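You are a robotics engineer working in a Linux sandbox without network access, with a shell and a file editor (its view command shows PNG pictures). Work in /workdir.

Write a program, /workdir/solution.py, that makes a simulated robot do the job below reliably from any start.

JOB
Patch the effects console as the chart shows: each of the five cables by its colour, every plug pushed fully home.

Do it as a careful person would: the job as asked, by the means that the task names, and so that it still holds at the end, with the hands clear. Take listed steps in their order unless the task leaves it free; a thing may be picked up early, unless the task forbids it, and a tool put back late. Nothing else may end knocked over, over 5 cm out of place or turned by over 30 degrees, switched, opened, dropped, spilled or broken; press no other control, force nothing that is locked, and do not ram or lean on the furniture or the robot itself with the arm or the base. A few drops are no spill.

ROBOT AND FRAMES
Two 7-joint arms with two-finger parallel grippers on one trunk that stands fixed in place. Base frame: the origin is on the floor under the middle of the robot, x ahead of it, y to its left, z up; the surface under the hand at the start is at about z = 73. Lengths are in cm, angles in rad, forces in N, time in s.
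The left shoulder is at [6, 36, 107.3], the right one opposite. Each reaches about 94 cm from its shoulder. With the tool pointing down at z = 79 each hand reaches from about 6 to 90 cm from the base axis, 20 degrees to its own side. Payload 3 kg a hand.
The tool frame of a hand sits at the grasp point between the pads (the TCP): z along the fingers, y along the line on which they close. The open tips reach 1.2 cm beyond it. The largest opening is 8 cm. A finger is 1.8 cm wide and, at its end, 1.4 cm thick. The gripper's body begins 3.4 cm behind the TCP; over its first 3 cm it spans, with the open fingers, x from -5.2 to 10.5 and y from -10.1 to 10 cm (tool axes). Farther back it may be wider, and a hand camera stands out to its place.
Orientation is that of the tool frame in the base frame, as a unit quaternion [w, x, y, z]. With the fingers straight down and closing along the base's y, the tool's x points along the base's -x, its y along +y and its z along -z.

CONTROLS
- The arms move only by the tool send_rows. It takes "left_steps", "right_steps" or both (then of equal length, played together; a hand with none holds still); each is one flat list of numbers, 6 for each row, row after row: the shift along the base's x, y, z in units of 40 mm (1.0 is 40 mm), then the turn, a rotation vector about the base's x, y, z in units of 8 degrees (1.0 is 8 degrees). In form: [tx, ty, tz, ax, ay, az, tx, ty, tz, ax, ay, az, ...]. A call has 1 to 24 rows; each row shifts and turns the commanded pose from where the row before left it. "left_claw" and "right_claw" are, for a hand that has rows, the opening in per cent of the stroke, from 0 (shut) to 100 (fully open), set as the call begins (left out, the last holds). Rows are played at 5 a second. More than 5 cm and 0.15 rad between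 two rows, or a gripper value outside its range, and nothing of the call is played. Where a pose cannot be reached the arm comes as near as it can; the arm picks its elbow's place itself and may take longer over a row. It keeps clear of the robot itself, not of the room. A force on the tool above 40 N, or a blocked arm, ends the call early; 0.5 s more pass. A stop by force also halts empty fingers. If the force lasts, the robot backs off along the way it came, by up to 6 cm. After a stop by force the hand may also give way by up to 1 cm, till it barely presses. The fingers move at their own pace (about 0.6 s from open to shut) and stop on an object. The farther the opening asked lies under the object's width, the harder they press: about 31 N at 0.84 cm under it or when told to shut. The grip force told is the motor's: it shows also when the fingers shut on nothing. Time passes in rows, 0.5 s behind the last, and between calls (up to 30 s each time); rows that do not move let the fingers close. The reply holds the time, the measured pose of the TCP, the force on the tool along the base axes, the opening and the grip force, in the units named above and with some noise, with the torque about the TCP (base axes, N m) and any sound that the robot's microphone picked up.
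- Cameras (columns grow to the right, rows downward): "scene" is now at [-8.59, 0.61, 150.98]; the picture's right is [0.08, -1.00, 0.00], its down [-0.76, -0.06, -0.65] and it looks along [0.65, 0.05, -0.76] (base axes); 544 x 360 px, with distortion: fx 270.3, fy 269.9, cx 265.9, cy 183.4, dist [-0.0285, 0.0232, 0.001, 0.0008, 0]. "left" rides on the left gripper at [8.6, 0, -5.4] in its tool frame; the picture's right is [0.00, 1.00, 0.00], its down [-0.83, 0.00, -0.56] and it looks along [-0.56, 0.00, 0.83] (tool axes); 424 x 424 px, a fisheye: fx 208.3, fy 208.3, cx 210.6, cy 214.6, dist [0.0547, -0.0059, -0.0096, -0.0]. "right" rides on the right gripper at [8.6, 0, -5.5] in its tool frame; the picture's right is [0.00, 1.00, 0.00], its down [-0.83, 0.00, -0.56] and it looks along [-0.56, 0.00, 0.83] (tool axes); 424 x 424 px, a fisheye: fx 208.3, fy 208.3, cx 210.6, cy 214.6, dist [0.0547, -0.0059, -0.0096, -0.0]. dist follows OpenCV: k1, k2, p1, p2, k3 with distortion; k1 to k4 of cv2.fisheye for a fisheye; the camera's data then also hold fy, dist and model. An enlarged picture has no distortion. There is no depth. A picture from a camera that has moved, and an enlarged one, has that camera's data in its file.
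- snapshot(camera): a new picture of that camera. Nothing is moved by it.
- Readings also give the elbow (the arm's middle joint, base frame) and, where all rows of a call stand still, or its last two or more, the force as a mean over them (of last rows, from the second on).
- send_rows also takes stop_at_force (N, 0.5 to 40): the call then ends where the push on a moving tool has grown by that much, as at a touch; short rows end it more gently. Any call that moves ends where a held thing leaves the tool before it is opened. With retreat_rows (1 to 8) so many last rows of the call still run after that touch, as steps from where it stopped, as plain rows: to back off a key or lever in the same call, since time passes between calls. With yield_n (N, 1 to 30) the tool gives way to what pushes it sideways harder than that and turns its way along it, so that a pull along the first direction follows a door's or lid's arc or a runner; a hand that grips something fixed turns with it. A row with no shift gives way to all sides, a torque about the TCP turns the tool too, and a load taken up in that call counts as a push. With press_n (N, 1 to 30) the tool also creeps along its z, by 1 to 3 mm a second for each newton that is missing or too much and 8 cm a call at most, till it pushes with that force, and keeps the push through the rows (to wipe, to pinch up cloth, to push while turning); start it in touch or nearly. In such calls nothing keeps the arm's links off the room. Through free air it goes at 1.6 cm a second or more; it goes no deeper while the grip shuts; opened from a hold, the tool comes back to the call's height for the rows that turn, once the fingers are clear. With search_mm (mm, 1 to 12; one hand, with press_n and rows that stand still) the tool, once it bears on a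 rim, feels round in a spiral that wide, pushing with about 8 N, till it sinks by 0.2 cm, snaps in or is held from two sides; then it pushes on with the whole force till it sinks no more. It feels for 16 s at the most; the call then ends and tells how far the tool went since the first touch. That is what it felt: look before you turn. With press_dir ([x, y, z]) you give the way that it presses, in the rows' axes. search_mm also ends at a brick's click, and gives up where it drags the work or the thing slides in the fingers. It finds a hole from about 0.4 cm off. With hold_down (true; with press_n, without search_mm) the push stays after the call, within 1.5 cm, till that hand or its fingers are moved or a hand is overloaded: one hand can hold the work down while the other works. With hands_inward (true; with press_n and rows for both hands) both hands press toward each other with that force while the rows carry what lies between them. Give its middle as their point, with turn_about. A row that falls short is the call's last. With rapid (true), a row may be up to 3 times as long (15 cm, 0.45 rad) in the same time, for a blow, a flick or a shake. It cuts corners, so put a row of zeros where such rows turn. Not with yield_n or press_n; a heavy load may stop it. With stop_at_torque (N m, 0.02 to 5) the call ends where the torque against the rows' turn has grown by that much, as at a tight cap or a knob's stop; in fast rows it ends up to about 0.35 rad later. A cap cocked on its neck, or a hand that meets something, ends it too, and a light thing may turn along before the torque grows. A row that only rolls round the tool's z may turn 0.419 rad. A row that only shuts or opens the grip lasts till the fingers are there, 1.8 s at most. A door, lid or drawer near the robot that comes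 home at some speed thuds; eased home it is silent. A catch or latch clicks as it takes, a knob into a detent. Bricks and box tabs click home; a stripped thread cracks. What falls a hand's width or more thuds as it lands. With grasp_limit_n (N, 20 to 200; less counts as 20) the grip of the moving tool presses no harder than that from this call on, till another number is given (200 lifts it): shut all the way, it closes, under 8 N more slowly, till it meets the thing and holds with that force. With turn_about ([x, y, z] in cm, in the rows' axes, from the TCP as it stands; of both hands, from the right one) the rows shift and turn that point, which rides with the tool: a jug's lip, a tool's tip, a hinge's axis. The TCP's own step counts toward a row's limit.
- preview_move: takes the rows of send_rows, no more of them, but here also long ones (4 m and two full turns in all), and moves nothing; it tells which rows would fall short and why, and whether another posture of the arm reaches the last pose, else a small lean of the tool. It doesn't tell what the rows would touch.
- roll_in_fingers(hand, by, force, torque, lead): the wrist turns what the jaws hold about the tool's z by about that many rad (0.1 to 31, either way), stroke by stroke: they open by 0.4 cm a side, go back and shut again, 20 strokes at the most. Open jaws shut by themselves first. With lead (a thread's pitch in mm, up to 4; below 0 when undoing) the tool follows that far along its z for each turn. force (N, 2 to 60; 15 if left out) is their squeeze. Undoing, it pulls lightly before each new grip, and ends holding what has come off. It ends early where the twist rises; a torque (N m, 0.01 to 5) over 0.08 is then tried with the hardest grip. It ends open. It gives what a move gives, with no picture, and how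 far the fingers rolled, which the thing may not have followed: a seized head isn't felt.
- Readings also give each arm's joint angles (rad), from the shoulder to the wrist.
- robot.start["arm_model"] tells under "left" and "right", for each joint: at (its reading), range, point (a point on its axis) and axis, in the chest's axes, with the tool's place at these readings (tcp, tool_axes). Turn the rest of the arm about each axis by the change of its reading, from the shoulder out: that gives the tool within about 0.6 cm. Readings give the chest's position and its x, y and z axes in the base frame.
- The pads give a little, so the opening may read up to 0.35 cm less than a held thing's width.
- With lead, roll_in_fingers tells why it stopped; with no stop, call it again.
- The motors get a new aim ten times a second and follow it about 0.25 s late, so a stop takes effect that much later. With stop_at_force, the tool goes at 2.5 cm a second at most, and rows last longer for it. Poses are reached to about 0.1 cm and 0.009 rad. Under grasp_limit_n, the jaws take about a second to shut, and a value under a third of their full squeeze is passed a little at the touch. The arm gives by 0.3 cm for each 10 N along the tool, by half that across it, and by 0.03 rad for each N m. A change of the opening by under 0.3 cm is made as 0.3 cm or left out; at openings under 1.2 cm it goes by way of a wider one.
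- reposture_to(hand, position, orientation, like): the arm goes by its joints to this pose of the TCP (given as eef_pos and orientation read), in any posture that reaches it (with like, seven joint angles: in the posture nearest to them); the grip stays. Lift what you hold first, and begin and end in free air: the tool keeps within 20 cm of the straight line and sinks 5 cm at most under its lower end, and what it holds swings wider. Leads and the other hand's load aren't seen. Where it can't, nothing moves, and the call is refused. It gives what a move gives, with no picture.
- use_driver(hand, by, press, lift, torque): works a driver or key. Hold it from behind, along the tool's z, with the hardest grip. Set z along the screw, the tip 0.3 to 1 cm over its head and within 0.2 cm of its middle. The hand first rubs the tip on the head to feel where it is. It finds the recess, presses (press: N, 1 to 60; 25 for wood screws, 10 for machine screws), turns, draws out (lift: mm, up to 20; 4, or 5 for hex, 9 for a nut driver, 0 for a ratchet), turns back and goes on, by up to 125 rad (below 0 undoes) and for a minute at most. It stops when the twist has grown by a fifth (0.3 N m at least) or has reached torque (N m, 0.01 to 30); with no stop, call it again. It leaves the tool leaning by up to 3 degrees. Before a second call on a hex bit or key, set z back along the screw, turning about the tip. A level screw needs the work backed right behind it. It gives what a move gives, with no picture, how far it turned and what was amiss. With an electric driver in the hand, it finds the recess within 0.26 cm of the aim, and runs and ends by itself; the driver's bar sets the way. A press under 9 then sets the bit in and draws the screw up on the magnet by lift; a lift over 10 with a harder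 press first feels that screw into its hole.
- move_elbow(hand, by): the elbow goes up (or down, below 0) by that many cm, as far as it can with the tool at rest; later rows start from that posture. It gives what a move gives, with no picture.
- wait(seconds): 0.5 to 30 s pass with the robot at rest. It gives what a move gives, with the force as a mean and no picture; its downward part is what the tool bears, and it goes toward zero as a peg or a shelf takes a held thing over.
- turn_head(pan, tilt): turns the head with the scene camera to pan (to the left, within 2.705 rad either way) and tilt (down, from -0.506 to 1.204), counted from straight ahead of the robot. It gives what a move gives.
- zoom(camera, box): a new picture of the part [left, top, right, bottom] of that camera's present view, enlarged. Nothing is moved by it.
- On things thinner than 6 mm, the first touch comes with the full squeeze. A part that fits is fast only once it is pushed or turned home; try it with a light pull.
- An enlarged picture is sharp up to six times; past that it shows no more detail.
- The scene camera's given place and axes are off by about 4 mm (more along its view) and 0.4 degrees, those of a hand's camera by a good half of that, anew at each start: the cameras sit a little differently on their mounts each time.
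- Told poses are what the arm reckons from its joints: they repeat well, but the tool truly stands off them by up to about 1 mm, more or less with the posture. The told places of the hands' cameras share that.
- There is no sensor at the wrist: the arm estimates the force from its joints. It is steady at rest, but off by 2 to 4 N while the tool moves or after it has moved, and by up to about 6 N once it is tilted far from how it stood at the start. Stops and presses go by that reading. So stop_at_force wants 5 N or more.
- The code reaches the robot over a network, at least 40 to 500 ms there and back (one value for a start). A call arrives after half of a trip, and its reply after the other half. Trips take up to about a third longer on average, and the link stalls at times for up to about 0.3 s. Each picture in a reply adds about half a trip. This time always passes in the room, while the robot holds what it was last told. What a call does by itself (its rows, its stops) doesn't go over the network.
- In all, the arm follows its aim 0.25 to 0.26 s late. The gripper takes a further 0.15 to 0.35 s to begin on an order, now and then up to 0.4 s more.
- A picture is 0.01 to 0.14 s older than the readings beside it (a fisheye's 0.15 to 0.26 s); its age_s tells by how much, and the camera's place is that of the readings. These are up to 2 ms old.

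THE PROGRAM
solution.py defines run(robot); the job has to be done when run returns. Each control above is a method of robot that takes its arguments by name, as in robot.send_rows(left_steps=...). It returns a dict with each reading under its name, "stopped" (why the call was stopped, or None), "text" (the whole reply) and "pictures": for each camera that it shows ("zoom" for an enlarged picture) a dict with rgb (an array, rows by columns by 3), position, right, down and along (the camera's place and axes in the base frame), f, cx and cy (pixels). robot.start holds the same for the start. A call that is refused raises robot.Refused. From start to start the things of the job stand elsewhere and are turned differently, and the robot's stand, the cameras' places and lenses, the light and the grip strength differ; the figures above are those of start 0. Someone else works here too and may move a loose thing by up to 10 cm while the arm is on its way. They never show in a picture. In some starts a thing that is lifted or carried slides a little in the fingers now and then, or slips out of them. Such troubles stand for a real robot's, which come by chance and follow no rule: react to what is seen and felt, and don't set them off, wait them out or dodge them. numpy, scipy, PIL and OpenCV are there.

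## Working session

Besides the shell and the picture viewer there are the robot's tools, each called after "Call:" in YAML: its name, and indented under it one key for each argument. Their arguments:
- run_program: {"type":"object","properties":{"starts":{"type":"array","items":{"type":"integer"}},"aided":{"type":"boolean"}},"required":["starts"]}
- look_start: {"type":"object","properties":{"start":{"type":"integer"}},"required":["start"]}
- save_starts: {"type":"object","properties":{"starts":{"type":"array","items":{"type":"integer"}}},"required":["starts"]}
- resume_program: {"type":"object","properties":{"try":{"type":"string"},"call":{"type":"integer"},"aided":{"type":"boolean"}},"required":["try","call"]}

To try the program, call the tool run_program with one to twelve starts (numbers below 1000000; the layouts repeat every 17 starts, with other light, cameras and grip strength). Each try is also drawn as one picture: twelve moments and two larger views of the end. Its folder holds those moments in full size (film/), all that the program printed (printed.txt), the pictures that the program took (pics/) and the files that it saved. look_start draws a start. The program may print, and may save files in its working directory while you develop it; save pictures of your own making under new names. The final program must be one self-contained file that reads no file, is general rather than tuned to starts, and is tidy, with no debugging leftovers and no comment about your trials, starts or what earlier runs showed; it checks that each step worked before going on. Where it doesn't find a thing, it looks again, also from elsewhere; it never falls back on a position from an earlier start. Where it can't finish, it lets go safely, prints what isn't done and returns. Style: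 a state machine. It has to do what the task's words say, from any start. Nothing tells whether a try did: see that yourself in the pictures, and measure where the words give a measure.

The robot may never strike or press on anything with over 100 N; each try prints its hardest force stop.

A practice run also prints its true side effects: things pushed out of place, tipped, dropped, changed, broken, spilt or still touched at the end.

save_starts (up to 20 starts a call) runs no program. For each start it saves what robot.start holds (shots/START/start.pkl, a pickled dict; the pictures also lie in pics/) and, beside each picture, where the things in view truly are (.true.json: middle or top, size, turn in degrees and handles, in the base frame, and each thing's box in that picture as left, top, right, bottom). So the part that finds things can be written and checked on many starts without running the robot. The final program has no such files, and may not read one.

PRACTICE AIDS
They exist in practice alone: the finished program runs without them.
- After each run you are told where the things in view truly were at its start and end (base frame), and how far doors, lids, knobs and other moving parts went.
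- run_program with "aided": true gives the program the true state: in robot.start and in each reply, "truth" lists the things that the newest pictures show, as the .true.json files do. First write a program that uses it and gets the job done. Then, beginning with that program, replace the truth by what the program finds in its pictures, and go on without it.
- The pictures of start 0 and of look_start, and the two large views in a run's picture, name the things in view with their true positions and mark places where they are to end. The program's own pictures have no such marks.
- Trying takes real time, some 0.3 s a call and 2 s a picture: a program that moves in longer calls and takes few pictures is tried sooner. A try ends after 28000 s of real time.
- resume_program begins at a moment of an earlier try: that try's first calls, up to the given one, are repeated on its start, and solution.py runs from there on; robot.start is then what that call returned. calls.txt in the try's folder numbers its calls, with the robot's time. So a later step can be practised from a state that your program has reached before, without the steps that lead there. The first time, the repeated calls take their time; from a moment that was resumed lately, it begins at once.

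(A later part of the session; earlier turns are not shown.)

Call:
run_program:
  starts: [2,7,8,9,10,11]
  aided: true

```text
start 2: the program ran to its end; ended at 782 s after 491 calls; force stops 1, the hardest at 40 N; side effects: none; picture: runs/009_start2/film.png
truly, at the start (base frame, cm): red patch cable middle [44.3, 3.1, 73.3]; red patch plug middle [56.1, 7.7, 73.7], turned -83.0 degrees; red patch plug middle [56.9, 1.7, 73.7], turned -83.0 degrees; white patch cable middle [47.2, 15.1, 73.3]; white patch plug middle [59.3, 19.3, 73.7], turned -85.0 degrees; white patch plug middle [59.8, 13.3, 73.7], turned -84.0 degrees; green patch cable middle [45.7, -27.4, 73.3]; green patch plug middle [57.9, -23.6, 73.7], turned -86.0 degrees; green patch plug middle [58.3, -29.5, 73.7], turned -86.0 degrees; purple patch cable middle [45.0, -12.3, 73.3]; purple patch plug middle [57.2, -8.7, 73.7], turned -87.0 degrees; purple patch plug middle [57.5, -14.7, 73.7], turned -87.0 degrees; orange patch cable middle [45.2, -42.6, 73.3]; orange patch plug middle [56.8, -37.3, 73.7], turned -79.0 degrees; orange patch plug middle [57.9, -43.2, 73.7], turned -79.0 degrees; effects console middle [71.3, -11.3, 76.7], turned -89.0 degrees
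truly, at the end (base frame, cm): red patch cable middle [52.3, 4.2, 75.6]; red patch plug middle [64.3, 10.5, 77.0], turned -88.0 degrees; red patch plug middle [64.6, -1.4, 77.0], turned -89.0 degrees; white patch cable middle [42.4, 20.7, 73.3]; white patch plug middle [54.9, 25.6, 73.7], turned -80.0 degrees; white patch plug middle [54.6, 18.1, 73.7], turned -88.0 degrees; green patch cable middle [51.5, -9.2, 75.6]; green patch plug middle [55.7, -18.3, 74.3], turned -154.0 degrees; green patch plug middle [64.6, -9.5, 77.0], turned -89.0 degrees; purple patch cable middle [53.6, -19.8, 76.3]; purple patch plug middle [64.8, -13.5, 77.0], turned -89.0 degrees; purple patch plug middle [65.0, -25.4, 77.0], turned -89.0 degrees; orange patch cable middle [44.1, -49.8, 73.3]; orange patch plug middle [56.4, -46.8, 73.7], turned -90.0 degrees; orange patch plug middle [56.7, -53.5, 73.7], turned -95.0 degrees
GRASP: stopped in row 5 (left hand): the held thing left the tool; the commanded pose is now the measured one
GRASP: stopped in row 4 (left hand): the held thing left the tool; the commanded pose is now the measured one
Not done: the orange plug is not home in socket 8 from the left.
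Not done: the orange plug is not home in socket 11 from the left.
Not done: the green plug is not home in socket 9 from the left.
Not done: the white plug is not home in socket 2 from the left.
Not done: the white plug is not home in socket 5 from the left.
picks 17 mishaps 2 failures 5 snapped 5 t 781.0

start 7: the program ran to its end; ended at 1248 s after 774 calls; force stops 2, the hardest at 40 N; side effects: none; picture: runs/009_start7/film.png
truly, at the start (base frame, cm): red patch cable middle [47.0, 12.8, 73.3]; red patch plug middle [59.5, 14.7, 73.7], turned -95.0 degrees; red patch plug middle [59.0, 8.8, 73.7], turned -95.0 degrees; white patch cable middle [54.8, 20.4, 73.3]; white patch plug middle [64.9, 27.4, 73.7], turned -61.0 degrees; white patch plug middle [67.7, 22.1, 73.7], turned -61.0 degrees; green patch cable middle [54.3, -15.6, 73.3]; green patch plug middle [65.8, -10.1, 73.7], turned -78.0 degrees; green patch plug middle [67.0, -16.0, 73.7], turned -78.0 degrees; purple patch cable middle [52.7, -4.0, 73.3]; purple patch plug middle [63.0, 3.5, 73.7], turned -67.0 degrees; purple patch plug middle [65.3, -2.0, 73.7], turned -67.0 degrees; orange patch cable middle [47.8, -31.3, 73.3]; orange patch plug middle [57.6, -23.1, 73.7], turned -64.0 degrees; orange patch plug middle [60.3, -28.5, 73.7], turned -64.0 degrees; effects console middle [79.5, -3.0, 76.7], turned -92.0 degrees
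truly, at the end (base frame, cm): red patch cable middle [61.4, 13.7, 75.4]; red patch plug middle [73.7, 19.2, 77.0], turned -92.0 degrees; red patch plug middle [73.3, 7.2, 77.0], turned -92.0 degrees; white patch cable middle [61.3, 10.6, 75.6]; white patch plug middle [73.5, 15.1, 77.0], turned -91.0 degrees; white patch plug middle [73.1, 3.2, 77.0], turned -92.0 degrees; green patch cable middle [60.7, -6.5, 75.5]; green patch plug middle [73.0, -0.8, 77.0], turned -92.0 degrees; green patch plug middle [72.7, -12.8, 77.0], turned -92.0 degrees; purple patch cable middle [60.7, -10.4, 75.3]; purple patch plug middle [73.0, -4.8, 77.0], turned -91.0 degrees; purple patch plug middle [72.5, -16.8, 77.0], turned -92.0 degrees; orange patch cable middle [60.5, -14.5, 75.6]; orange patch plug middle [72.8, -8.8, 77.0], turned -91.0 degrees; orange patch plug middle [72.5, -20.8, 77.0], turned -92.0 degrees
All five cables are patched.
picks 16 mishaps 0 failures 0 snapped 10 t 1246.7

start 8: the program ran to its end; ended at 1043 s after 635 calls; force stops 3, the hardest at 40 N; side effects: none; picture: runs/009_start8/film.png
truly, at the start (base frame, cm): red patch cable middle [45.8, 10.1, 73.3]; red patch plug middle [57.3, 15.4, 73.7], turned -79.0 degrees; red patch plug middle [58.5, 9.5, 73.7], turned -79.0 degrees; white patch cable middle [54.7, 35.9, 73.3]; white patch plug middle [67.1, 33.1, 73.7], turned -116.0 degrees; white patch plug middle [64.5, 27.7, 73.7], turned -116.0 degrees; green patch cable middle [51.5, -15.6, 73.3]; green patch plug middle [62.2, -8.8, 73.7], turned -71.0 degrees; green patch plug middle [64.2, -14.5, 73.7], turned -71.0 degrees; purple patch cable middle [55.9, -3.4, 73.3]; purple patch plug middle [66.9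, 3.0, 73.7], turned -73.0 degrees; purple patch plug middle [68.6, -2.7, 73.7], turned -73.0 degrees; orange patch cable middle [56.1, -34.4, 73.3]; orange patch plug middle [65.4, -25.8, 73.7], turned -61.0 degrees; orange patch plug middle [68.4, -31.0, 73.7], turned -61.0 degrees; effects console middle [80.3, 1.7, 76.7], turned -90.0 degrees
truly, at the end (base frame, cm): red patch cable middle [61.8, 17.9, 75.6]; red patch plug middle [73.9, 23.8, 77.0], turned -90.0 degrees; red patch plug middle [73.8, 11.8, 77.0], turned -91.0 degrees; white patch cable middle [52.3, 35.9, 73.3]; white patch plug middle [64.7, 39.1, 73.7], turned -91.0 degrees; white patch plug middle [64.5, 32.5, 73.7], turned -90.0 degrees; green patch cable middle [51.6, -6.7, 73.8]; green patch plug middle [63.1, -8.7, 75.3], turned -113.0 degrees; green patch plug middle [63.9, -8.1, 73.7], turned -87.0 degrees; purple patch cable middle [61.7, -6.2, 75.2]; purple patch plug middle [73.7, -0.2, 77.0], turned -90.0 degrees; purple patch plug middle [73.7, -12.2, 77.0], turned -91.0 degrees; orange patch cable middle [51.9, -35.9, 73.3]; orange patch plug middle [64.2, -33.4, 73.7], turned -92.0 degrees; orange patch plug middle [64.3, -40.0, 73.7], turned -97.0 degrees
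ENTER: the right hand does not reach [68.  4. 78.]
ENTER: the right hand does not reach [68.  4. 78.]
ENTER: the right hand does not reach [67.  4. 78.]
Not done: the orange plug is not home in socket 8 from the left.
Not done: the orange plug is not home in socket 11 from the left.
Not done: the green plug is not home in socket 6 from the left.
Not done: the green plug is not home in socket 9 from the left.
Not done: the white plug is not home in socket 2 from the left.
Not done: the white plug is not home in socket 5 from the left.
picks 46 mishaps 3 failures 34 snapped 4 t 1041.4

start 9: the program ran to its end; ended at 1325 s after 900 calls; force stops 3, the hardest at 40 N; side effects: none; picture: runs/009_start9/film.png
truly, at the start (base frame, cm): red patch cable middle [43.7, 7.4, 73.3]; red patch plug middle [56.2, 9.8, 73.7], turned -93.0 degrees; red patch plug middle [55.9, 3.8, 73.7], turned -93.0 degrees; white patch cable middle [45.8, 18.8, 73.3]; white patch plug middle [58.4, 20.7, 73.7], turned -95.0 degrees; white patch plug middle [57.9, 14.8, 73.7], turned -95.0 degrees; green patch cable middle [40.9, -15.5, 73.3]; green patch plug middle [53.5, -13.4, 73.7], turned -94.0 degrees; green patch plug middle [53.0, -19.4, 73.7], turned -94.0 degrees; purple patch cable middle [47.5, -0.4, 73.3]; purple patch plug middle [60.4, -2.5, 73.7], turned -128.0 degrees; purple patch plug middle [56.7, -7.3, 73.7], turned -127.0 degrees; orange patch cable middle [41.9, -29.1, 73.3]; orange patch plug middle [54.6, -28.9, 73.7], turned -102.0 degrees; orange patch plug middle [53.3, -34.7, 73.7], turned -102.0 degrees; effects console middle [75.1, -2.6, 76.7], turned -85.0 degrees
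truly, at the end (base frame, cm): red patch cable middle [55.2, 12.0, 75.4]; red patch plug middle [66.9, 18.8, 77.0], turned -86.0 degrees; red patch plug middle [67.7, 6.9, 77.0], turned -86.0 degrees; white patch cable middle [55.5, 7.9, 75.7]; white patch plug middle [67.2, 14.8, 77.0], turned -86.0 degrees; white patch plug middle [68.0, 2.9, 77.0], turned -86.0 degrees; green patch cable middle [56.7, -8.1, 75.6]; green patch plug middle [68.4, -1.1, 77.0], turned -86.0 degrees; green patch plug middle [69.2, -13.1, 77.0], turned -86.0 degrees; purple patch cable middle [57.3, -13.8, 75.9]; purple patch plug middle [68.6, -5.1, 77.0], turned -86.0 degrees; purple patch plug middle [69.5, -17.1, 77.0], turned -86.0 degrees; orange patch cable middle [57.2, -15.8, 75.7]; orange patch plug middle [69.0, -9.1, 77.0], turned -86.0 degrees; orange patch plug middle [69.8, -21.1, 77.0], turned -86.0 degrees
GRASP: stopped in row 5 (left hand): the held thing left the tool; the commanded pose is now the measured one
GRASP: stopped in row 4 (left hand): the held thing left the tool; the commanded pose is now the measured one
All five cables are patched.
picks 21 mishaps 2 failures 4 snapped 10 t 1324.4

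start 10: the program ran to its end; ended at 1244 s after 799 calls; force stops 2, the hardest at 40 N; side effects: none; picture: runs/009_start10/film.png
truly, at the start (base frame, cm): red patch cable middle [52.5, 14.7, 73.3]; red patch plug middle [64.4, 19.3, 73.7], turned -82.0 degrees; red patch plug middle [65.2, 13.3, 73.7], turned -82.0 degrees; white patch cable middle [48.4, 36.1, 73.3]; white patch plug middle [60.6, 32.5, 73.7], turned -120.0 degrees; white patch plug middle [57.6, 27.3, 73.7], turned -120.0 degrees; green patch cable middle [52.7, -9.3, 73.3]; green patch plug middle [64.9, -5.7, 73.7], turned -87.0 degrees; green patch plug middle [65.2, -11.7, 73.7], turned -87.0 degrees; purple patch cable middle [47.6, 0.1, 73.3]; purple patch plug middle [58.0, 7.5, 73.7], turned -68.0 degrees; purple patch plug middle [60.2, 1.9, 73.7], turned -68.0 degrees; orange patch cable middle [55.7, -22.0, 73.3]; orange patch plug middle [68.4, -22.9, 73.7], turned -108.0 degrees; orange patch plug middle [66.6, -28.6, 73.7], turned -107.0 degrees; effects console middle [77.6, 7.5, 76.7], turned -88.0 degrees
truly, at the end (base frame, cm): red patch cable middle [58.7, 23.1, 75.5]; red patch plug middle [70.6, 29.3, 77.0], turned -88.0 degrees; red patch plug middle [71.1, 17.4, 77.0], turned -89.0 degrees; white patch cable middle [58.8, 18.9, 75.6]; white patch plug middle [70.6, 25.3, 77.0], turned -88.0 degrees; white patch plug middle [71.2, 13.4, 77.0], turned -89.0 degrees; green patch cable middle [59.3, 3.0, 75.6]; green patch plug middle [71.2, 9.3, 77.0], turned -88.0 degrees; green patch plug middle [71.6, -2.6, 77.0], turned -89.0 degrees; purple patch cable middle [59.5, -1.1, 75.4]; purple patch plug middle [71.4, 5.3, 77.0],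 turned -88.0 degrees; purple patch plug middle [71.8, -6.6, 77.0], turned -89.0 degrees; orange patch cable middle [59.5, -4.9, 75.7]; orange patch plug middle [71.5, 1.3, 77.0], turned -88.0 degrees; orange patch plug middle [71.8, -10.7, 77.0], turned -88.0 degrees
All five cables are patched.
picks 16 mishaps 0 failures 0 snapped 8 t 1242.4

start 11: the program ran to its end; ended at 1923 s after 1111 calls; force stops 3, the hardest at 40 N; side effects: patch rack tipped; patch rack was pushed out of place; patch red cable is still touched; picture: runs/009_start11/film.png
truly, at the start (base frame, cm): red patch cable middle [41.0, 12.9, 73.3]; red patch plug middle [53.8, 13.7, 73.7], turned -100.0 degrees; red patch plug middle [52.7, 7.8, 73.7], turned -100.0 degrees; white patch cable middle [54.6, 37.6, 73.3]; white patch plug middle [67.0, 34.4, 73.7], turned -118.0 degrees; white patch plug middle [64.1, 29.1, 73.7], turned -118.0 degrees; green patch cable middle [41.6, -15.1, 73.3]; green patch plug middle [53.9, -11.9, 73.7], turned -89.0 degrees; green patch plug middle [54.0, -17.9, 73.7], turned -89.0 degrees; purple patch cable middle [42.0, 0.2, 73.3]; purple patch plug middle [54.4, 3.1, 73.7], turned -90.0 degrees; purple patch plug middle [54.3, -2.9, 73.7], turned -90.0 degrees; orange patch cable middle [58.6, -38.2, 73.3]; orange patch plug middle [68.9, -30.9, 73.7], turned -68.0 degrees; orange patch plug middle [71.2, -36.4, 73.7], turned -68.0 degrees; effects console middle [76.4, 2.3, 76.7], turned -89.0 degrees
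truly, at the end (base frame, cm): red patch cable middle [38.3, 46.5, 100.4]; red patch plug middle [47.3, 47.7, 94.1], turned -102.0 degrees; red patch plug middle [30.5, 46.0, 84.7], turned -59.0 degrees; white patch cable middle [27.1, 44.5, 84.1]; white patch plug middle [26.9, 44.6, 64.6], turned -11.0 degrees; white patch plug middle [33.2, 43.1, 84.6], turned -44.0 degrees; green patch cable middle [39.8, 35.7, 96.9]; green patch plug middle [36.0, 40.2, 84.6], turned -43.0 degrees; green patch plug middle [44.4, 31.6, 84.7], turned -50.0 degrees; purple patch cable middle [42.4, 32.6, 96.9]; purple patch plug middle [38.8, 37.3, 84.6], turned -38.0 degrees; purple patch plug middle [47.1, 28.7, 84.7], turned -49.0 degrees; orange patch cable middle [45.5, 30.0, 96.9]; orange patch plug middle [41.6, 34.5, 84.6], turned -42.0 degrees; orange patch plug middle [49.9, 25.9, 84.7], turned -53.0 degrees; effects console middle [37.2, 38.6, 78.0], turned -46.0 degrees
SEARCH: the left hand does not reach [33. 37. 95.]
Not done: the white plug is not home in socket 2 from the left.
picks 34 mishaps 2 failures 19 snapped 9 t 1922.0
```

```bash
cd /workdir && cut -c1-420 runs/009_start7/notes.txt | head -120
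```

```text
1-4 t6 find_console -> READ_CHART 
5-5 t6 read_chart -> CALIBRATE {'red': (0, 3), 'orange': (7, 10), 'green': (5, 8), 'purple': (6, 9), 'white': (1, 4)}
6-11 t26 calibrate -> SURVEY shift [-1.64, 0.68, 0.0]
12-14 t26 survey -> CHOOSE con [74.39, -2.97] -2.1 seats  | r(-17,17,-3,0.86) r(-11,17,-2,0.87) o(21,17,27,0.87) o(27,15,26,0.87) g(8,9,14,0.87) g(14,8,15,0.87) p(-6,13,24,0.85) p(-0,10,25,0.84) w(-30,11,31,0.91) w(-25,8,30,0.88)
15-14 t26 choose -> HOVER orange u27 -> [41.5, 14.55] right at [26.64, 14.55] head 26 tilt 6 open 2.9 behind 1.3
15-16 t31 hover -> GRASP orange u27 -> [41.5, 14.55] right at [26.93, 14.3] head 29 tilt 6 open 2.9 behind 1.3
17-20 t39 grasp -> LAY_DOWN width 1.28
21-24 t48 lay_down -> SURVEY 
25-28 t51 survey -> CHOOSE con [74.37, -2.98] -2.1 seats  | r(-17,17,-3,0.86) r(-11,17,-2,0.88) o(22,17,39,0.82) o(42,15,-16,0.86) g(8,9,14,0.88) g(14,8,15,0.87) p(-6,13,24,0.84) p(-0,10,25,0.85) w(-30,11,31,0.90) w(-25,8,30,0.88)
29-28 t51 choose -> HOVER orange u22 -> [35.0, 16.0] right at [22.08, 17.31] head 39 tilt 6 open 2.9 behind 1.3
29-30 t56 hover -> GRASP orange u22 -> [35.0, 16.0] right at [22.39, 16.88] head 42 tilt 6 open 2.9 behind 1.3
31-34 t65 grasp -> LAY_DOWN width 1.25
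35-38 t73 lay_down -> SURVEY 
39-42 t76 survey -> CHOOSE con [74.37, -2.97] -2.1 seats  | r(-17,17,-3,0.86) r(-11,17,-2,0.88) o(35,16,-2,0.85) o(42,15,-7,0.85) g(8,9,14,0.88) g(14,8,15,0.87) p(-6,13,24,0.84) p(-0,10,25,0.84) w(-30,11,31,0.90) w(-25,8,31,0.88)
43-42 t76 choose -> HOVER green u14 -> [28.5, 12.0] right at [13.67, 7.94] head 15 tilt 6 open 2.9 behind 1.3
43-44 t82 hover -> GRASP green u14 -> [28.5, 12.0] right at [13.93, 8.21] head 14 tilt 6 open 2.9 behind 1.3
45-48 t91 grasp -> LAY_DOWN width 1.28
49-52 t99 lay_down -> SURVEY 
53-56 t102 survey -> CHOOSE con [74.38, -2.97] -2.1 seats  | r(-17,17,-3,0.86) r(-11,17,-2,0.88) o(35,16,-2,0.85) o(42,15,-8,0.84) g(11,11,29,0.89) g(29,12,-16,0.85) p(-6,13,24,0.84) p(-0,10,25,0.84) w(-30,11,31,0.90) w(-25,8,30,0.88)
57-56 t102 choose -> HOVER green u11 -> [22.0, 12.0] right at [11.03, 11.36] head 29 tilt 6 open 2.9 behind 1.3
57-58 t108 hover -> GRASP green u11 -> [22.0, 12.0] right at [11.41, 11.38] head 31 tilt 6 open 2.9 behind 1.3
59-62 t117 grasp -> LAY_DOWN width 1.25
63-66 t125 lay_down -> SURVEY 
67-70 t129 survey -> CHOOSE con [74.38, -2.96] -2.1 seats  | r(-17,17,-3,0.86) r(-11,17,-2,0.88) o(35,16,-2,0.85) o(42,15,-7,0.85) g(22,12,-3,0.83) g(29,12,-7,0.85) p(-6,13,24,0.84) p(-0,10,25,0.84) w(-30,11,31,0.90) w(-25,8,30,0.89)
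71-70 t129 choose -> HOVER purple u-0 -> 9 right at [-0.22, 10.14] head 25 tilt 6 open 2.9 behind 1.3
71-72 t135 hover -> GRASP purple u-0 -> 9 right at [0.28, 10.3] head 25 tilt 6 open 2.9 behind 1.3
73-76 t143 grasp -> CARRY width 1.28
      held 80 purple [-0.16, -0.19, 0.41] pitch 1.1 yaw 0.0 | hex [0.15, 0.49, 0.19]
77-81 t150 carry -> BRACE target [0.17, 0.35, 0.26, 0.71] (np.int64(5), 5)
82-84 t159 brace -> ENTER helper [-11.02, -2.85] [7.9, 0.5, 23.0]
      held 86 purple [-0.35, -0.21, 0.49] pitch -0.4 yaw 0.0 | hex [-0.07, 0.16, 0.5]
85-100 t181 enter -> PUSH  [-3.07,-0.05,0.07|2,0,-2] [-2.81,-0.04,0.07|0,-0,1] [-2.57,-0.06,-0.02|1,-1,1] [-2.35,-0.03,0.02|1,-2,2] [-2.04,-0.02,0.07|1,-0,3] [-1.86,-0.00,0.06|1,-2,2] [-1.68,-0.03,0.06|1,1,2] [-1.55,-0.03,0.05|5,-0,2] [-1.36,-0.04,0.04|11,1,3] [-1.35,-0.04,0.04|15,0,4] [-1.10,-0.05,0.09|9,-0,3] [-1.01,-0.05,0.12|10,-1,3]
      heard 112 snap
101-113 t200 push -> RELEASE helper [-11.02, -2.84] [7.5, 0.8, 24.5] [-0.78,-0.05,0.17|8,-1,3] [-0.77,-0.04,0.18|10,-2,3] [-0.70,-0.05,0.16|15,-1,5] [-0.70,-0.05,0.17|16,-0,4] [-0.62,-0.05,0.21|16,-1,2] [-0.59,-0.05,0.21|18,-0,2] [-0.53,-0.05,0.22|21,1,3] [-0.27,-0.05,0.22|13,0,0] [-0.08,-0.06,0.22|11,2,-2] [0.02,-0.06,0.24|12,2,1] [0.07,-0.05,0.24|12,1,1] [0.16,-0.05,0.24|14,1,1] [0.18,-0.04,0.25|8,1,-2]
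114-117 t210 release -> SURVEY 
118-121 t214 survey -> CHOOSE con [74.37, -2.96] -2.1 seats 9:0.13 | r(-17,17,-3,0.86) r(-11,17,-2,0.87) o(35,16,-3,0.85) o(42,15,-7,0.85) g(22,12,-3,0.84) g(29,12,-7,0.85) p(-5,12,56,0.85) w(-30,11,31,0.90) w(-25,8,30,0.89)
122-121 t214 choose -> HOVER purple u-5 -> 6 right at [-4.59, 12.33] head 56 tilt 6 open 2.9 behind 1.3
122-123 t220 hover -> GRASP purple u-5 -> 6 right at [-4.0, 12.19] head 57 tilt 6 open 2.9 behind 1.3
124-127 t228 grasp -> CARRY width 1.28
      held 131 purple [-0.32, -0.19, 0.44] pitch 0.0 yaw 0.5 | hex [0.03, 0.49, 0.24]
128-132 t235 carry -> BRACE target [0.22, 0.33, 0.32, 0.85] (np.int64(8), 8)
133-135 t244 brace -> ENTER helper [-22.94, -2.83] [4.0, -0.1, 25.0]
      held 137 purple [-0.36, -0.2, 0.48] pitch 0.0 yaw 0.0 | hex [-0.09, 0.1, 0.51]
136-150 t265 enter -> ENTER  [-3.05,-0.02,0.01|-2,1,-0] [-2.75,0.07,-0.06|1,-0,1] [-2.53,0.06,-0.01|0,-1,1] [-2.28,0.01,0.04|2,-3,1] [-2.05,-0.03,-0.02|2,-3,2] [-1.86,-0.00,0.03|3,-4,0] [-1.73,-0.05,0.02|9,-3,1] [-1.69,-0.05,0.01|11,-3,2] [-1.62,-0.06,0.00|13,-3,2] [-1.62,-0.07,0.01|18,-1,4] [-2.97,-0.02,0.06|0,0,1]
      held 152 purple [-0.31, -0.16, 0.42] pitch 1.1 yaw 0.5 | hex [-0.1, 0.07, 0.46]
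151-160 t279 enter -> ENTER  [-3.01,-0.06,-0.25|1,-1,1] [-2.82,-0.01,-0.18|-0,2,-0] [-2.57,-0.05,-0.25|-1,0,-0] [-2.54,-0.07,-0.21|6,1,2] [-2.54,-0.09,-0.24|12,2,3] [-3.00,-0.05,-0.18|-0,-0,2]
      held 162 purple [-0.45, -0.18, 0.48] pitch 0.4 yaw 0.0 | hex [-0.1, 0.1, 0.45]
161-174 t298 enter -> PUSH  [-2.94,0.09,0.14|1,1,-1] [-2.72,0.06,0.16|0,-0,0] [-2.53,0.09,0.16|2,-2,-0] [-2.28,-0.05,0.18|3,-3,-0] [-1.96,-0.05,0.17|-0,-4,0] [-1.83,-0.06,0.19|4,-4,1] [-1.70,-0.05,0.21|6,-3,3] [-1.44,-0.07,0.15|5,-2,3] [-1.21,-0.08,0.10|6,-0,1] [-1.06,-0.09,0.11|11,2,2]
      heard 190 snap
175-191 t322 push -> RELEASE helper [-22.93, -2.83] [4.1, -0.5, 24.8] [-1.05,-0.09,0.11|14,2,3] [-1.02,-0.10,0.11|16,2,3] [-0.92,-0.11,0.11|14,2,3] [-0.89,-0.11,0.11|17,2,4] [-0.87,-0.10,0.12|20,2,4] [-0.81,-0.11,0.13|22,2,1] [-0.78,-0.11,0.13|23,2,1] [-0.76,-0.11,0.13|25,1,2] [-0.76,-0.11,0.13|25,1,2] [-0.54,-0.10,0.13|22,-1,-0] [-0.45,-0.10,0.16|23,-1,1] [-0.45,-0.10,0.16|23,-1,1] [-0.31,-0.08,0.13|21,-1,1] [-0.26,
192-196 t332 release -> SURVEY 
197-200 t336 survey -> CHOOSE con [74.36, -2.92] -2.1 seats 6:-0.02 9:0.13 | r(-17,17,-2,0.86) r(-11,17,-2,0.87) o(35,16,-2,0.85) o(42,15,-8,0.86) g(22,12,-2,0.83) g(29,12,-7,0.85) w(-30,11,31,0.90) w(-25,8,30,0.89)
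201-200 t336 choose -> HOVER white u-30 -> [-36.5, 12.0] left at [-29.81, 11.27] head 31 tilt 6 open 2.9 behind 1.3
201-202 t341 hover -> GRASP white u-30 -> [-36.5, 12.0] left at [-29.63, 11.42] head 31 tilt 6 open 2.9 behind 1.3
203-206 t350 grasp -> LAY_DOWN width 1.25
207-210 t358 lay_down -> SURVEY 
211-214 t361 survey -> CHOOSE con [74.39, -2.94] -2.1 seats 6:-0.02 9:0.13 | r(-17,17,-3,0.85) r(-11,17,-2,0.86) o(35,16,-2,0.84) o(42,15,-8,0.87) g(22,12,-1,0.83) g(29,12,-7,0.86) w(-37,11,20,0.89) w(-25,8,-8,0.87)
215-214 t361 choose -> HOVER white u-25 -> [-30.0, 12.0] left at [-24.79, 8.48] head -8 tilt 6 open 2.9 behind 1.3
215-216 t366 hover -> GRASP white u-25 -> [-30.0, 12.0] left at [-24.61, 8.61] head -7 tilt 6 open 2.9 behind 1.3
217-220 t375 grasp -> LAY_DOWN width 1.25
221-224 t382 lay_down -> SURVEY 
225-228 t386 survey -> CHOOSE con [74.38, -2.92] -2.1 seats 6:-0.02 9:0.16 | r(-17,17,-3,0.85) r(-11,17,-2,0.86) o(35,16,-2,0.84) o(42,15,-8,0.86) g(22,12,-1,0.84) g(29,12,-7,0.86) w(-38,11,7,0.90) w(-30,12,0,0.89)
229-228 t386 choose -> HOVER red u-17 -> 0 left at [-17.32, 16.53] head -3 tilt 6 open 2.9 behind 1.3
229-230 t391 hover -> GRASP red u-17 -> 0 left at [-17.3, 16.37] head -3 tilt 6 open 2.9 behind 1.3
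231-234 t400 grasp -> CARRY width 1.25
      held 238 red [-0.04, 0.16, -0.33] pitch 0.0 yaw 0.0 | hex [-0.12, -0.24, 0.2]
235-239 t405 carry -> BRACE target [-0.31, -0.21, -0.16, 0.92] (np.int64(4), 4)
240-242 t415 brace -> ENTER helper [2.94, -2.85] [5.8, -3.4, 24.3]
      held 244 red [-0.41, 0.16, -0.16] pitch -1.1 yaw 0.0 | hex [0.14, 0.12, 0.68]
243-256 t434 enter -> PUSH  [-2.94,-0.03,-0.01|-1,-2,1] [-2.74,-0.01,0.03|-0,-0,1] [-2.45,-0.05,-0.03|-1,0,0] [-2.23,-0.02,0.05|-1,-1,-0] [-2.03,0.05,0.00|3,1,2] [-1.76,0.08,0.04|2,2,-0] [-1.52,0.09,0.04|2,3,-0] [-1.37,0.08,0.04|5,2,2] [-1.16,0.09,-0.02|6,2,2] [-1.01,0.09,-0.02|11,2,4]
      heard 268 snap
257-269 t452 push -> RELEASE helper [2.94, -2.85] [6.7, -3.3, 23.4] [-0.89,0.08,0.00|8,2,2] [-0.83,0.10,0.00|9,1,2] [-0.75,0.10,0.01|11,1,2] [-0.62,0.12,0.03|12,0,2] [-0.57,0.12,0.03|14,-0,3] [-0.53,0.12,0.03|15,1,2] [-0.32,0.11,0.03|12,2,-0] [-0.28,0.10,0.04|14,-0,1] [-0.10,0.12,0.02|15,-0,2] [-0.06,0.12,0.06|15,-0,1] [0.13,0.10,0.04|14,1,1] [0.25,0.11,0.05|14,0,1] [0.26,0.10,0.04|6,2,-1]
270-273 t463 release -> SURVEY 
274-277 t467 survey -> CHOOSE con [74.38, -2.94] -2.1 seats 0:0.07 6:-0.02 9:0.16 | r(-10,15,-51,0.84) o(35,16,-2,0.84) o(42,15,-8,0.86) g(22,12,-2,0.84) g(29,12,-7,0.86) w(-38,11,7,0.91) w(-30,12,0,0.90)
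278-277 t467 choose -> HOVER red u-10 -> 3 left at [-9.54, 14.62] head -51 tilt 6 open 2.9 behind 1.3
278-279 t472 hover -> GRASP red u-10 -> 3 left at [-9.37, 14.23] head -52 tilt 6 open 2.9 behind 1.3
280-283 t481 grasp -> CARRY width 1.25
      held 287 red [-0.13, 0.19, -0.2] pitch 0.0 yaw 0.0 | hex [-0.05, -0.09, 0.17]
284-288 t488 carry -> BRACE target [-0.19, -0.36, -0.25, 0.18] (np.int64(7), 7)
289-291 t497 brace -> ENTER helper [15.02, -2.86] [5.9, 1.1, 24.0]
      held 293 red [-0.24, 0.15, -0.16] pitch 0.0 yaw 0.0 | hex [0.0, 0.06, 0.57]
292-305 t517 enter -> ENTER  [-3.07,-0.02,0.01|0,-1,1] [-2.78,0.00,-0.00|-1,1,-1] [-2.55,0.03,-0.00|-1,1,-1] [-2.27,-0.03,0.03|-1,1,1] [-2.06,-0.03,-0.04|1,0,1] [-1.90,-0.02,-0.04|6,-2,3] [-1.88,-0.01,-0.03|11,-3,4] [-1.86,-0.02,-0.04|14,-2,4] [-1.84,-0.02,-0.04|17,-3,5] [-3.04,-0.02,-0.03|-1,0,0]
      held 307 red [-0.29, 0.13, -0.07] pitch 1.9 yaw -0.5 | hex [-0.01, 0.08, 0.52]
306-319 t536 enter -> ENTER  [-3.05,0.05,-0.15|-1,0,-1] [-2.81,-0.02,-0.22|-1,1,-0] [-2.69,0.02,-0.16|5,-0,2] [-2.37,0.06,-0.04|4,-0,2] [-2.06,0.03,-0.09|1,1,2] [-2.06,0.03,-0.08|10,-1,6] [-2.05,0.03,-0.08|12,0,5] [-2.04,0.03,-0.08|15,-0,5] [-2.04,0.03,-0.08|18,-1,6] [-3.02,-0.01,0.08|-0,0,-1]
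      held 321 red [-0.34, 0.16, -0.08] pitch 1.9 yaw -0.5 | hex [-0.03, 0.06, 0.5]
320-336 t559 enter -> PUSH  [-2.96,-0.01,0.10|-0,-0,0] [-2.77,0.01,0.11|1,1,-1] [-2.53,0.03,0.12|1,1,-2] [-2.24,0.03,0.13|0,1,-2] [-1.99,0.04,0.13|1,1,-1] [-1.84,0.04,0.14|3,-0,-1] [-1.70,0.04,0.10|9,-1,0] [-1.50,0.02,0.10|6,-0,-1] [-1.31,0.01,0.10|9,-1,0] [-1.15,0.03,0.12|8,-1,-0] [-1.10,0.03,0.12|11,-2,1] [-1.10,0.03,0.11|13,-2,1] [-1.05,0.03,0.11|14,-2,2]
      heard 346 snap
337-347 t574 push -> RELEASE helper [15.02, -2.85] [5.7, 1.1, 24.0] [-1.00,0.03,0.13|16,-2,1] [-0.98,0.02,0.13|17,-1,2] [-0.93,0.01,0.12|20,-2,3] [-0.89,0.02,0.11|23,-3,4] [-0.87,0.04,0.13|23,-3,2] [-0.85,0.03,0.13|23,-1,2] [-0.53,0.01,0.13|17,1,-1] [-0.43,0.02,0.12|17,-0,-0] [-0.30,0.01,0.15|17,1,-0] [-0.14,0.02,0.16|16,-1,-0] [-0.11,0.01,0.16|6,1,-3]
348-351 t584 release -> SURVEY 
352-355 t588 survey -> CHOOSE con [74.38, -2.96] -2.1 seats 0:0.07 3:0.04 6:-0.02 9:0.16 | o(35,16,-3,0.85) o(42,15,-8,0.85) g(22,12,-3,0.83) g(29,12,-7,0.85) w(-38,11,7,0.91) w(-30,12,0,0.91)
356-355 t588 choose -> HOVER green u22 -> 5 right at [22.27, 11.84] head -3 tilt 6 open 2.9 behind 1.3
356-357 t593 hover -> GRASP green u22 -> 5 right at [22.33, 12.03] head -2 tilt 6 open 2.9 behind 1.3
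358-361 t601 grasp -> CARRY width 1.25
      held 365 green [-0.21, -0.19, 0.26] pitch 0.0 yaw 0.5 | hex [-0.24, 0.31, 0.13]
362-366 t609 carry -> BRACE target [0.24, 0.29, 0.31, 0.96] (np.int64(8), 8)
367-369 t618 brace -> ENTER helper [-23.55, -2.9] [4.0, 1.5, 24.9]
      held 371 green [-0.36, -0.2, 0.38] pitch -0.4 yaw 0.0 | hex [-0.1, 0.12, 0.63]
370-385 t640 enter -> PUSH  [-2.92,0.06,-0.04|1,3,-2] [-2.73,0.07,0.02|-0,-0,1] [-2.42,0.07,-0.03|0,-1,1] [-2.17,0.01,0.05|3,-2,1] [-1.92,-0.01,0.06|1,-2,0] [-1.72,-0.01,0.03|3,-1,2] [-1.60,-0.05,0.00|6,-1,2] [-1.50,-0.09,0.04|10,-0,2] [-1.45,-0.09,0.00|13,-0,4] [-1.32,-0.11,0.01|14,-0,5] [-1.26,-0.09,0.02|13,-1,3] [-1.04,-0.08,0.05|12,-2,3]
      heard 395 snap
386-396 t656 push -> RELEASE helper [-23.55, -2.89] [4.1, 1.6, 24.7] [-0.91,-0.08,0.07|12,-3,2] [-0.89,-0.08,0.08|15,-2,3] [-0.73,-0.12,0.09|13,0,4] [-0.72,-0.11,0.09|14,-0,4] [-0.50,-0.09,0.09|11,0,-1] [-0.35,-0.09,0.08|12,-0,0] [-0.33,-0.08,0.08|12,-1,0] [-0.21,-0.11,0.10|13,1,1] [-0.11,-0.11,0.10|14,0,2] [0.07,-0.09,0.13|14,0,0] [0.08,-0.08,0.13|6,-3,-2]
      stop 399 stopped in row 2 (left hand): the force on the tool passed its limit at 40 N (the readings are from after the  [-0.6, 0.4, 1.7] [-0.6, -0.5, -1.2]
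397-400 t665 release -> SURVEY 
401-404 t669 survey -> CHOOSE con [74.37, -3.02] -2.1 seats 0:0.10 3:0.07 5:0.07 6:-0.02 9:0.13 | o(35,16,-2,0.86) o(42,15,-7,0.83) g(19,15,-66,0.87) w(-38,11,7,0.91) w(-30,12,0,0.90)
405-404 t669 choose -> HOVER green u19 -> 8 right at [18.63, 14.81] head -66 tilt 12 open 2.9 behind 1.7
405-406 t674 hover -> GRASP green u19 -> 8 right at [18.57, 14.61] head -66 tilt 12 open 2.9 behind 1.3
407-410 t683 grasp -> CARRY width 1.25
      held 414 green [-0.56, -0.19, 0.34] pitch 0.0 yaw 0.0 | hex [0.15, 0.49, 0.07]
411-415 t690 carry -> BRACE target [0.15, 0.41, 0.23, 1.01] (np.int64(7), 7)
416-418 t700 brace -> ENTER helper [-14.96, -2.8] [3.0, 1.3, 25.1]
      held 420 green [-0.48, -0.21, 0.33] pitch 0.4 yaw 0.0 | hex [-0.1, 0.13, 0.36]
419-432 t719 enter -> ENTER  [-2.97,0.02,-0.02|1,-1,1] [-2.73,0.09,-0.07|-1,1,-1] [-2.50,0.00,0.01|-0,-1,-0] [-2.30,-0.04,0.05|2,-4,-2] [-2.01,-0.02,0.04|2,-2,0] [-2.00,-0.03,0.04|8,-2,2] [-2.00,-0.04,0.02|11,-2,3] [-1.98,-0.08,-0.01|14,-1,3] [-1.98,-0.13,-0.06|17,-0,3] [-2.97,-0.02,0.03|-2,-1,-0]
      held 434 green [-0.4, -0.16, 0.3] pitch 1.5 yaw 0.5 | hex [-0.11, 0.09, 0.34]
433-441 t731 enter -> ENTER  [-2.99,-0.03,-0.17|-0,-1,0] [-2.72,0.01,-0.25|-0,-1,-1] [-2.60,-0.09,-0.19|2,-0,-1] [-2.60,-0.09,-0.18|10,0,1] [-2.93,-0.02,-0.18|-1,0,-2]
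      held 443 green [-0.41, -0.18, 0.28] pitch 0.4 yaw 0.0 | hex [-0.11, 0.14, 0.38]
442-455 t750 enter -> PUSH  [-3.00,0.01,0.13|-1,1,-2] [-2.71,0.07,0.18|-0,-0,0] [-2.52,-0.01,0.15|-1,-0,-0] [-2.25,-0.02,0.19|1,-1,0] [-2.05,-0.04,0.16|0,-2,-1] [-1.80,-0.05,0.18|2,-2,-1] [-1.66,-0.08,0.16|6,-1,-1] [-1.43,-0.08,0.18|7,-2,0] [-1.17,-0.07,0.16|8,-2,1] [-1.09,-0.08,0.16|7,-2,0]
      heard 469 snap
456-470 t771 push -> RELEASE helper [-14.96, -2.79] [3.4, 2.8, 25.1] [-1.01,-0.10,0.15|10,-1,0] [-0.97,-0.11,0.15|11,-0,1] [-0.89,-0.12,0.14|13,-0,2] [-0.89,-0.11,0.14|14,-1,2] [-0.81,-0.13,0.13|15,0,2] [-0.77,-0.12,0.14|16,2,3] [-0.73,-0.12,0.13|18,1,4] [-0.63,-0.13,0.13|20,0,3] [-0.51,-0.13,0.11|19,0,3] [-0.48,-0.12,0.12|21,-1,3] [-0.37,-0.12,0.13|20,0,3] [-0.29,-0.11,0.12|19,-0,1] [-0.10,-0.12,0.15|18,1,1] [0.03,-
471-475 t781 release -> SURVEY 
476-479 t786 survey -> CHOOSE con [74.39, -2.96] -2.1 seats 0:0.04 3:0.04 5:0.07 6:-0.02 8:0.04 9:0.13 | o(35,16,-2,0.85) o(42,15,-7,0.85) w(-38,11,7,0.91) w(-30,12,0,0.91)
480-479 t786 choose -> HOVER white u-30 -> 4 left at [-30.38, 11.9] head 0 tilt 6 open 2.9 behind 1.3
```

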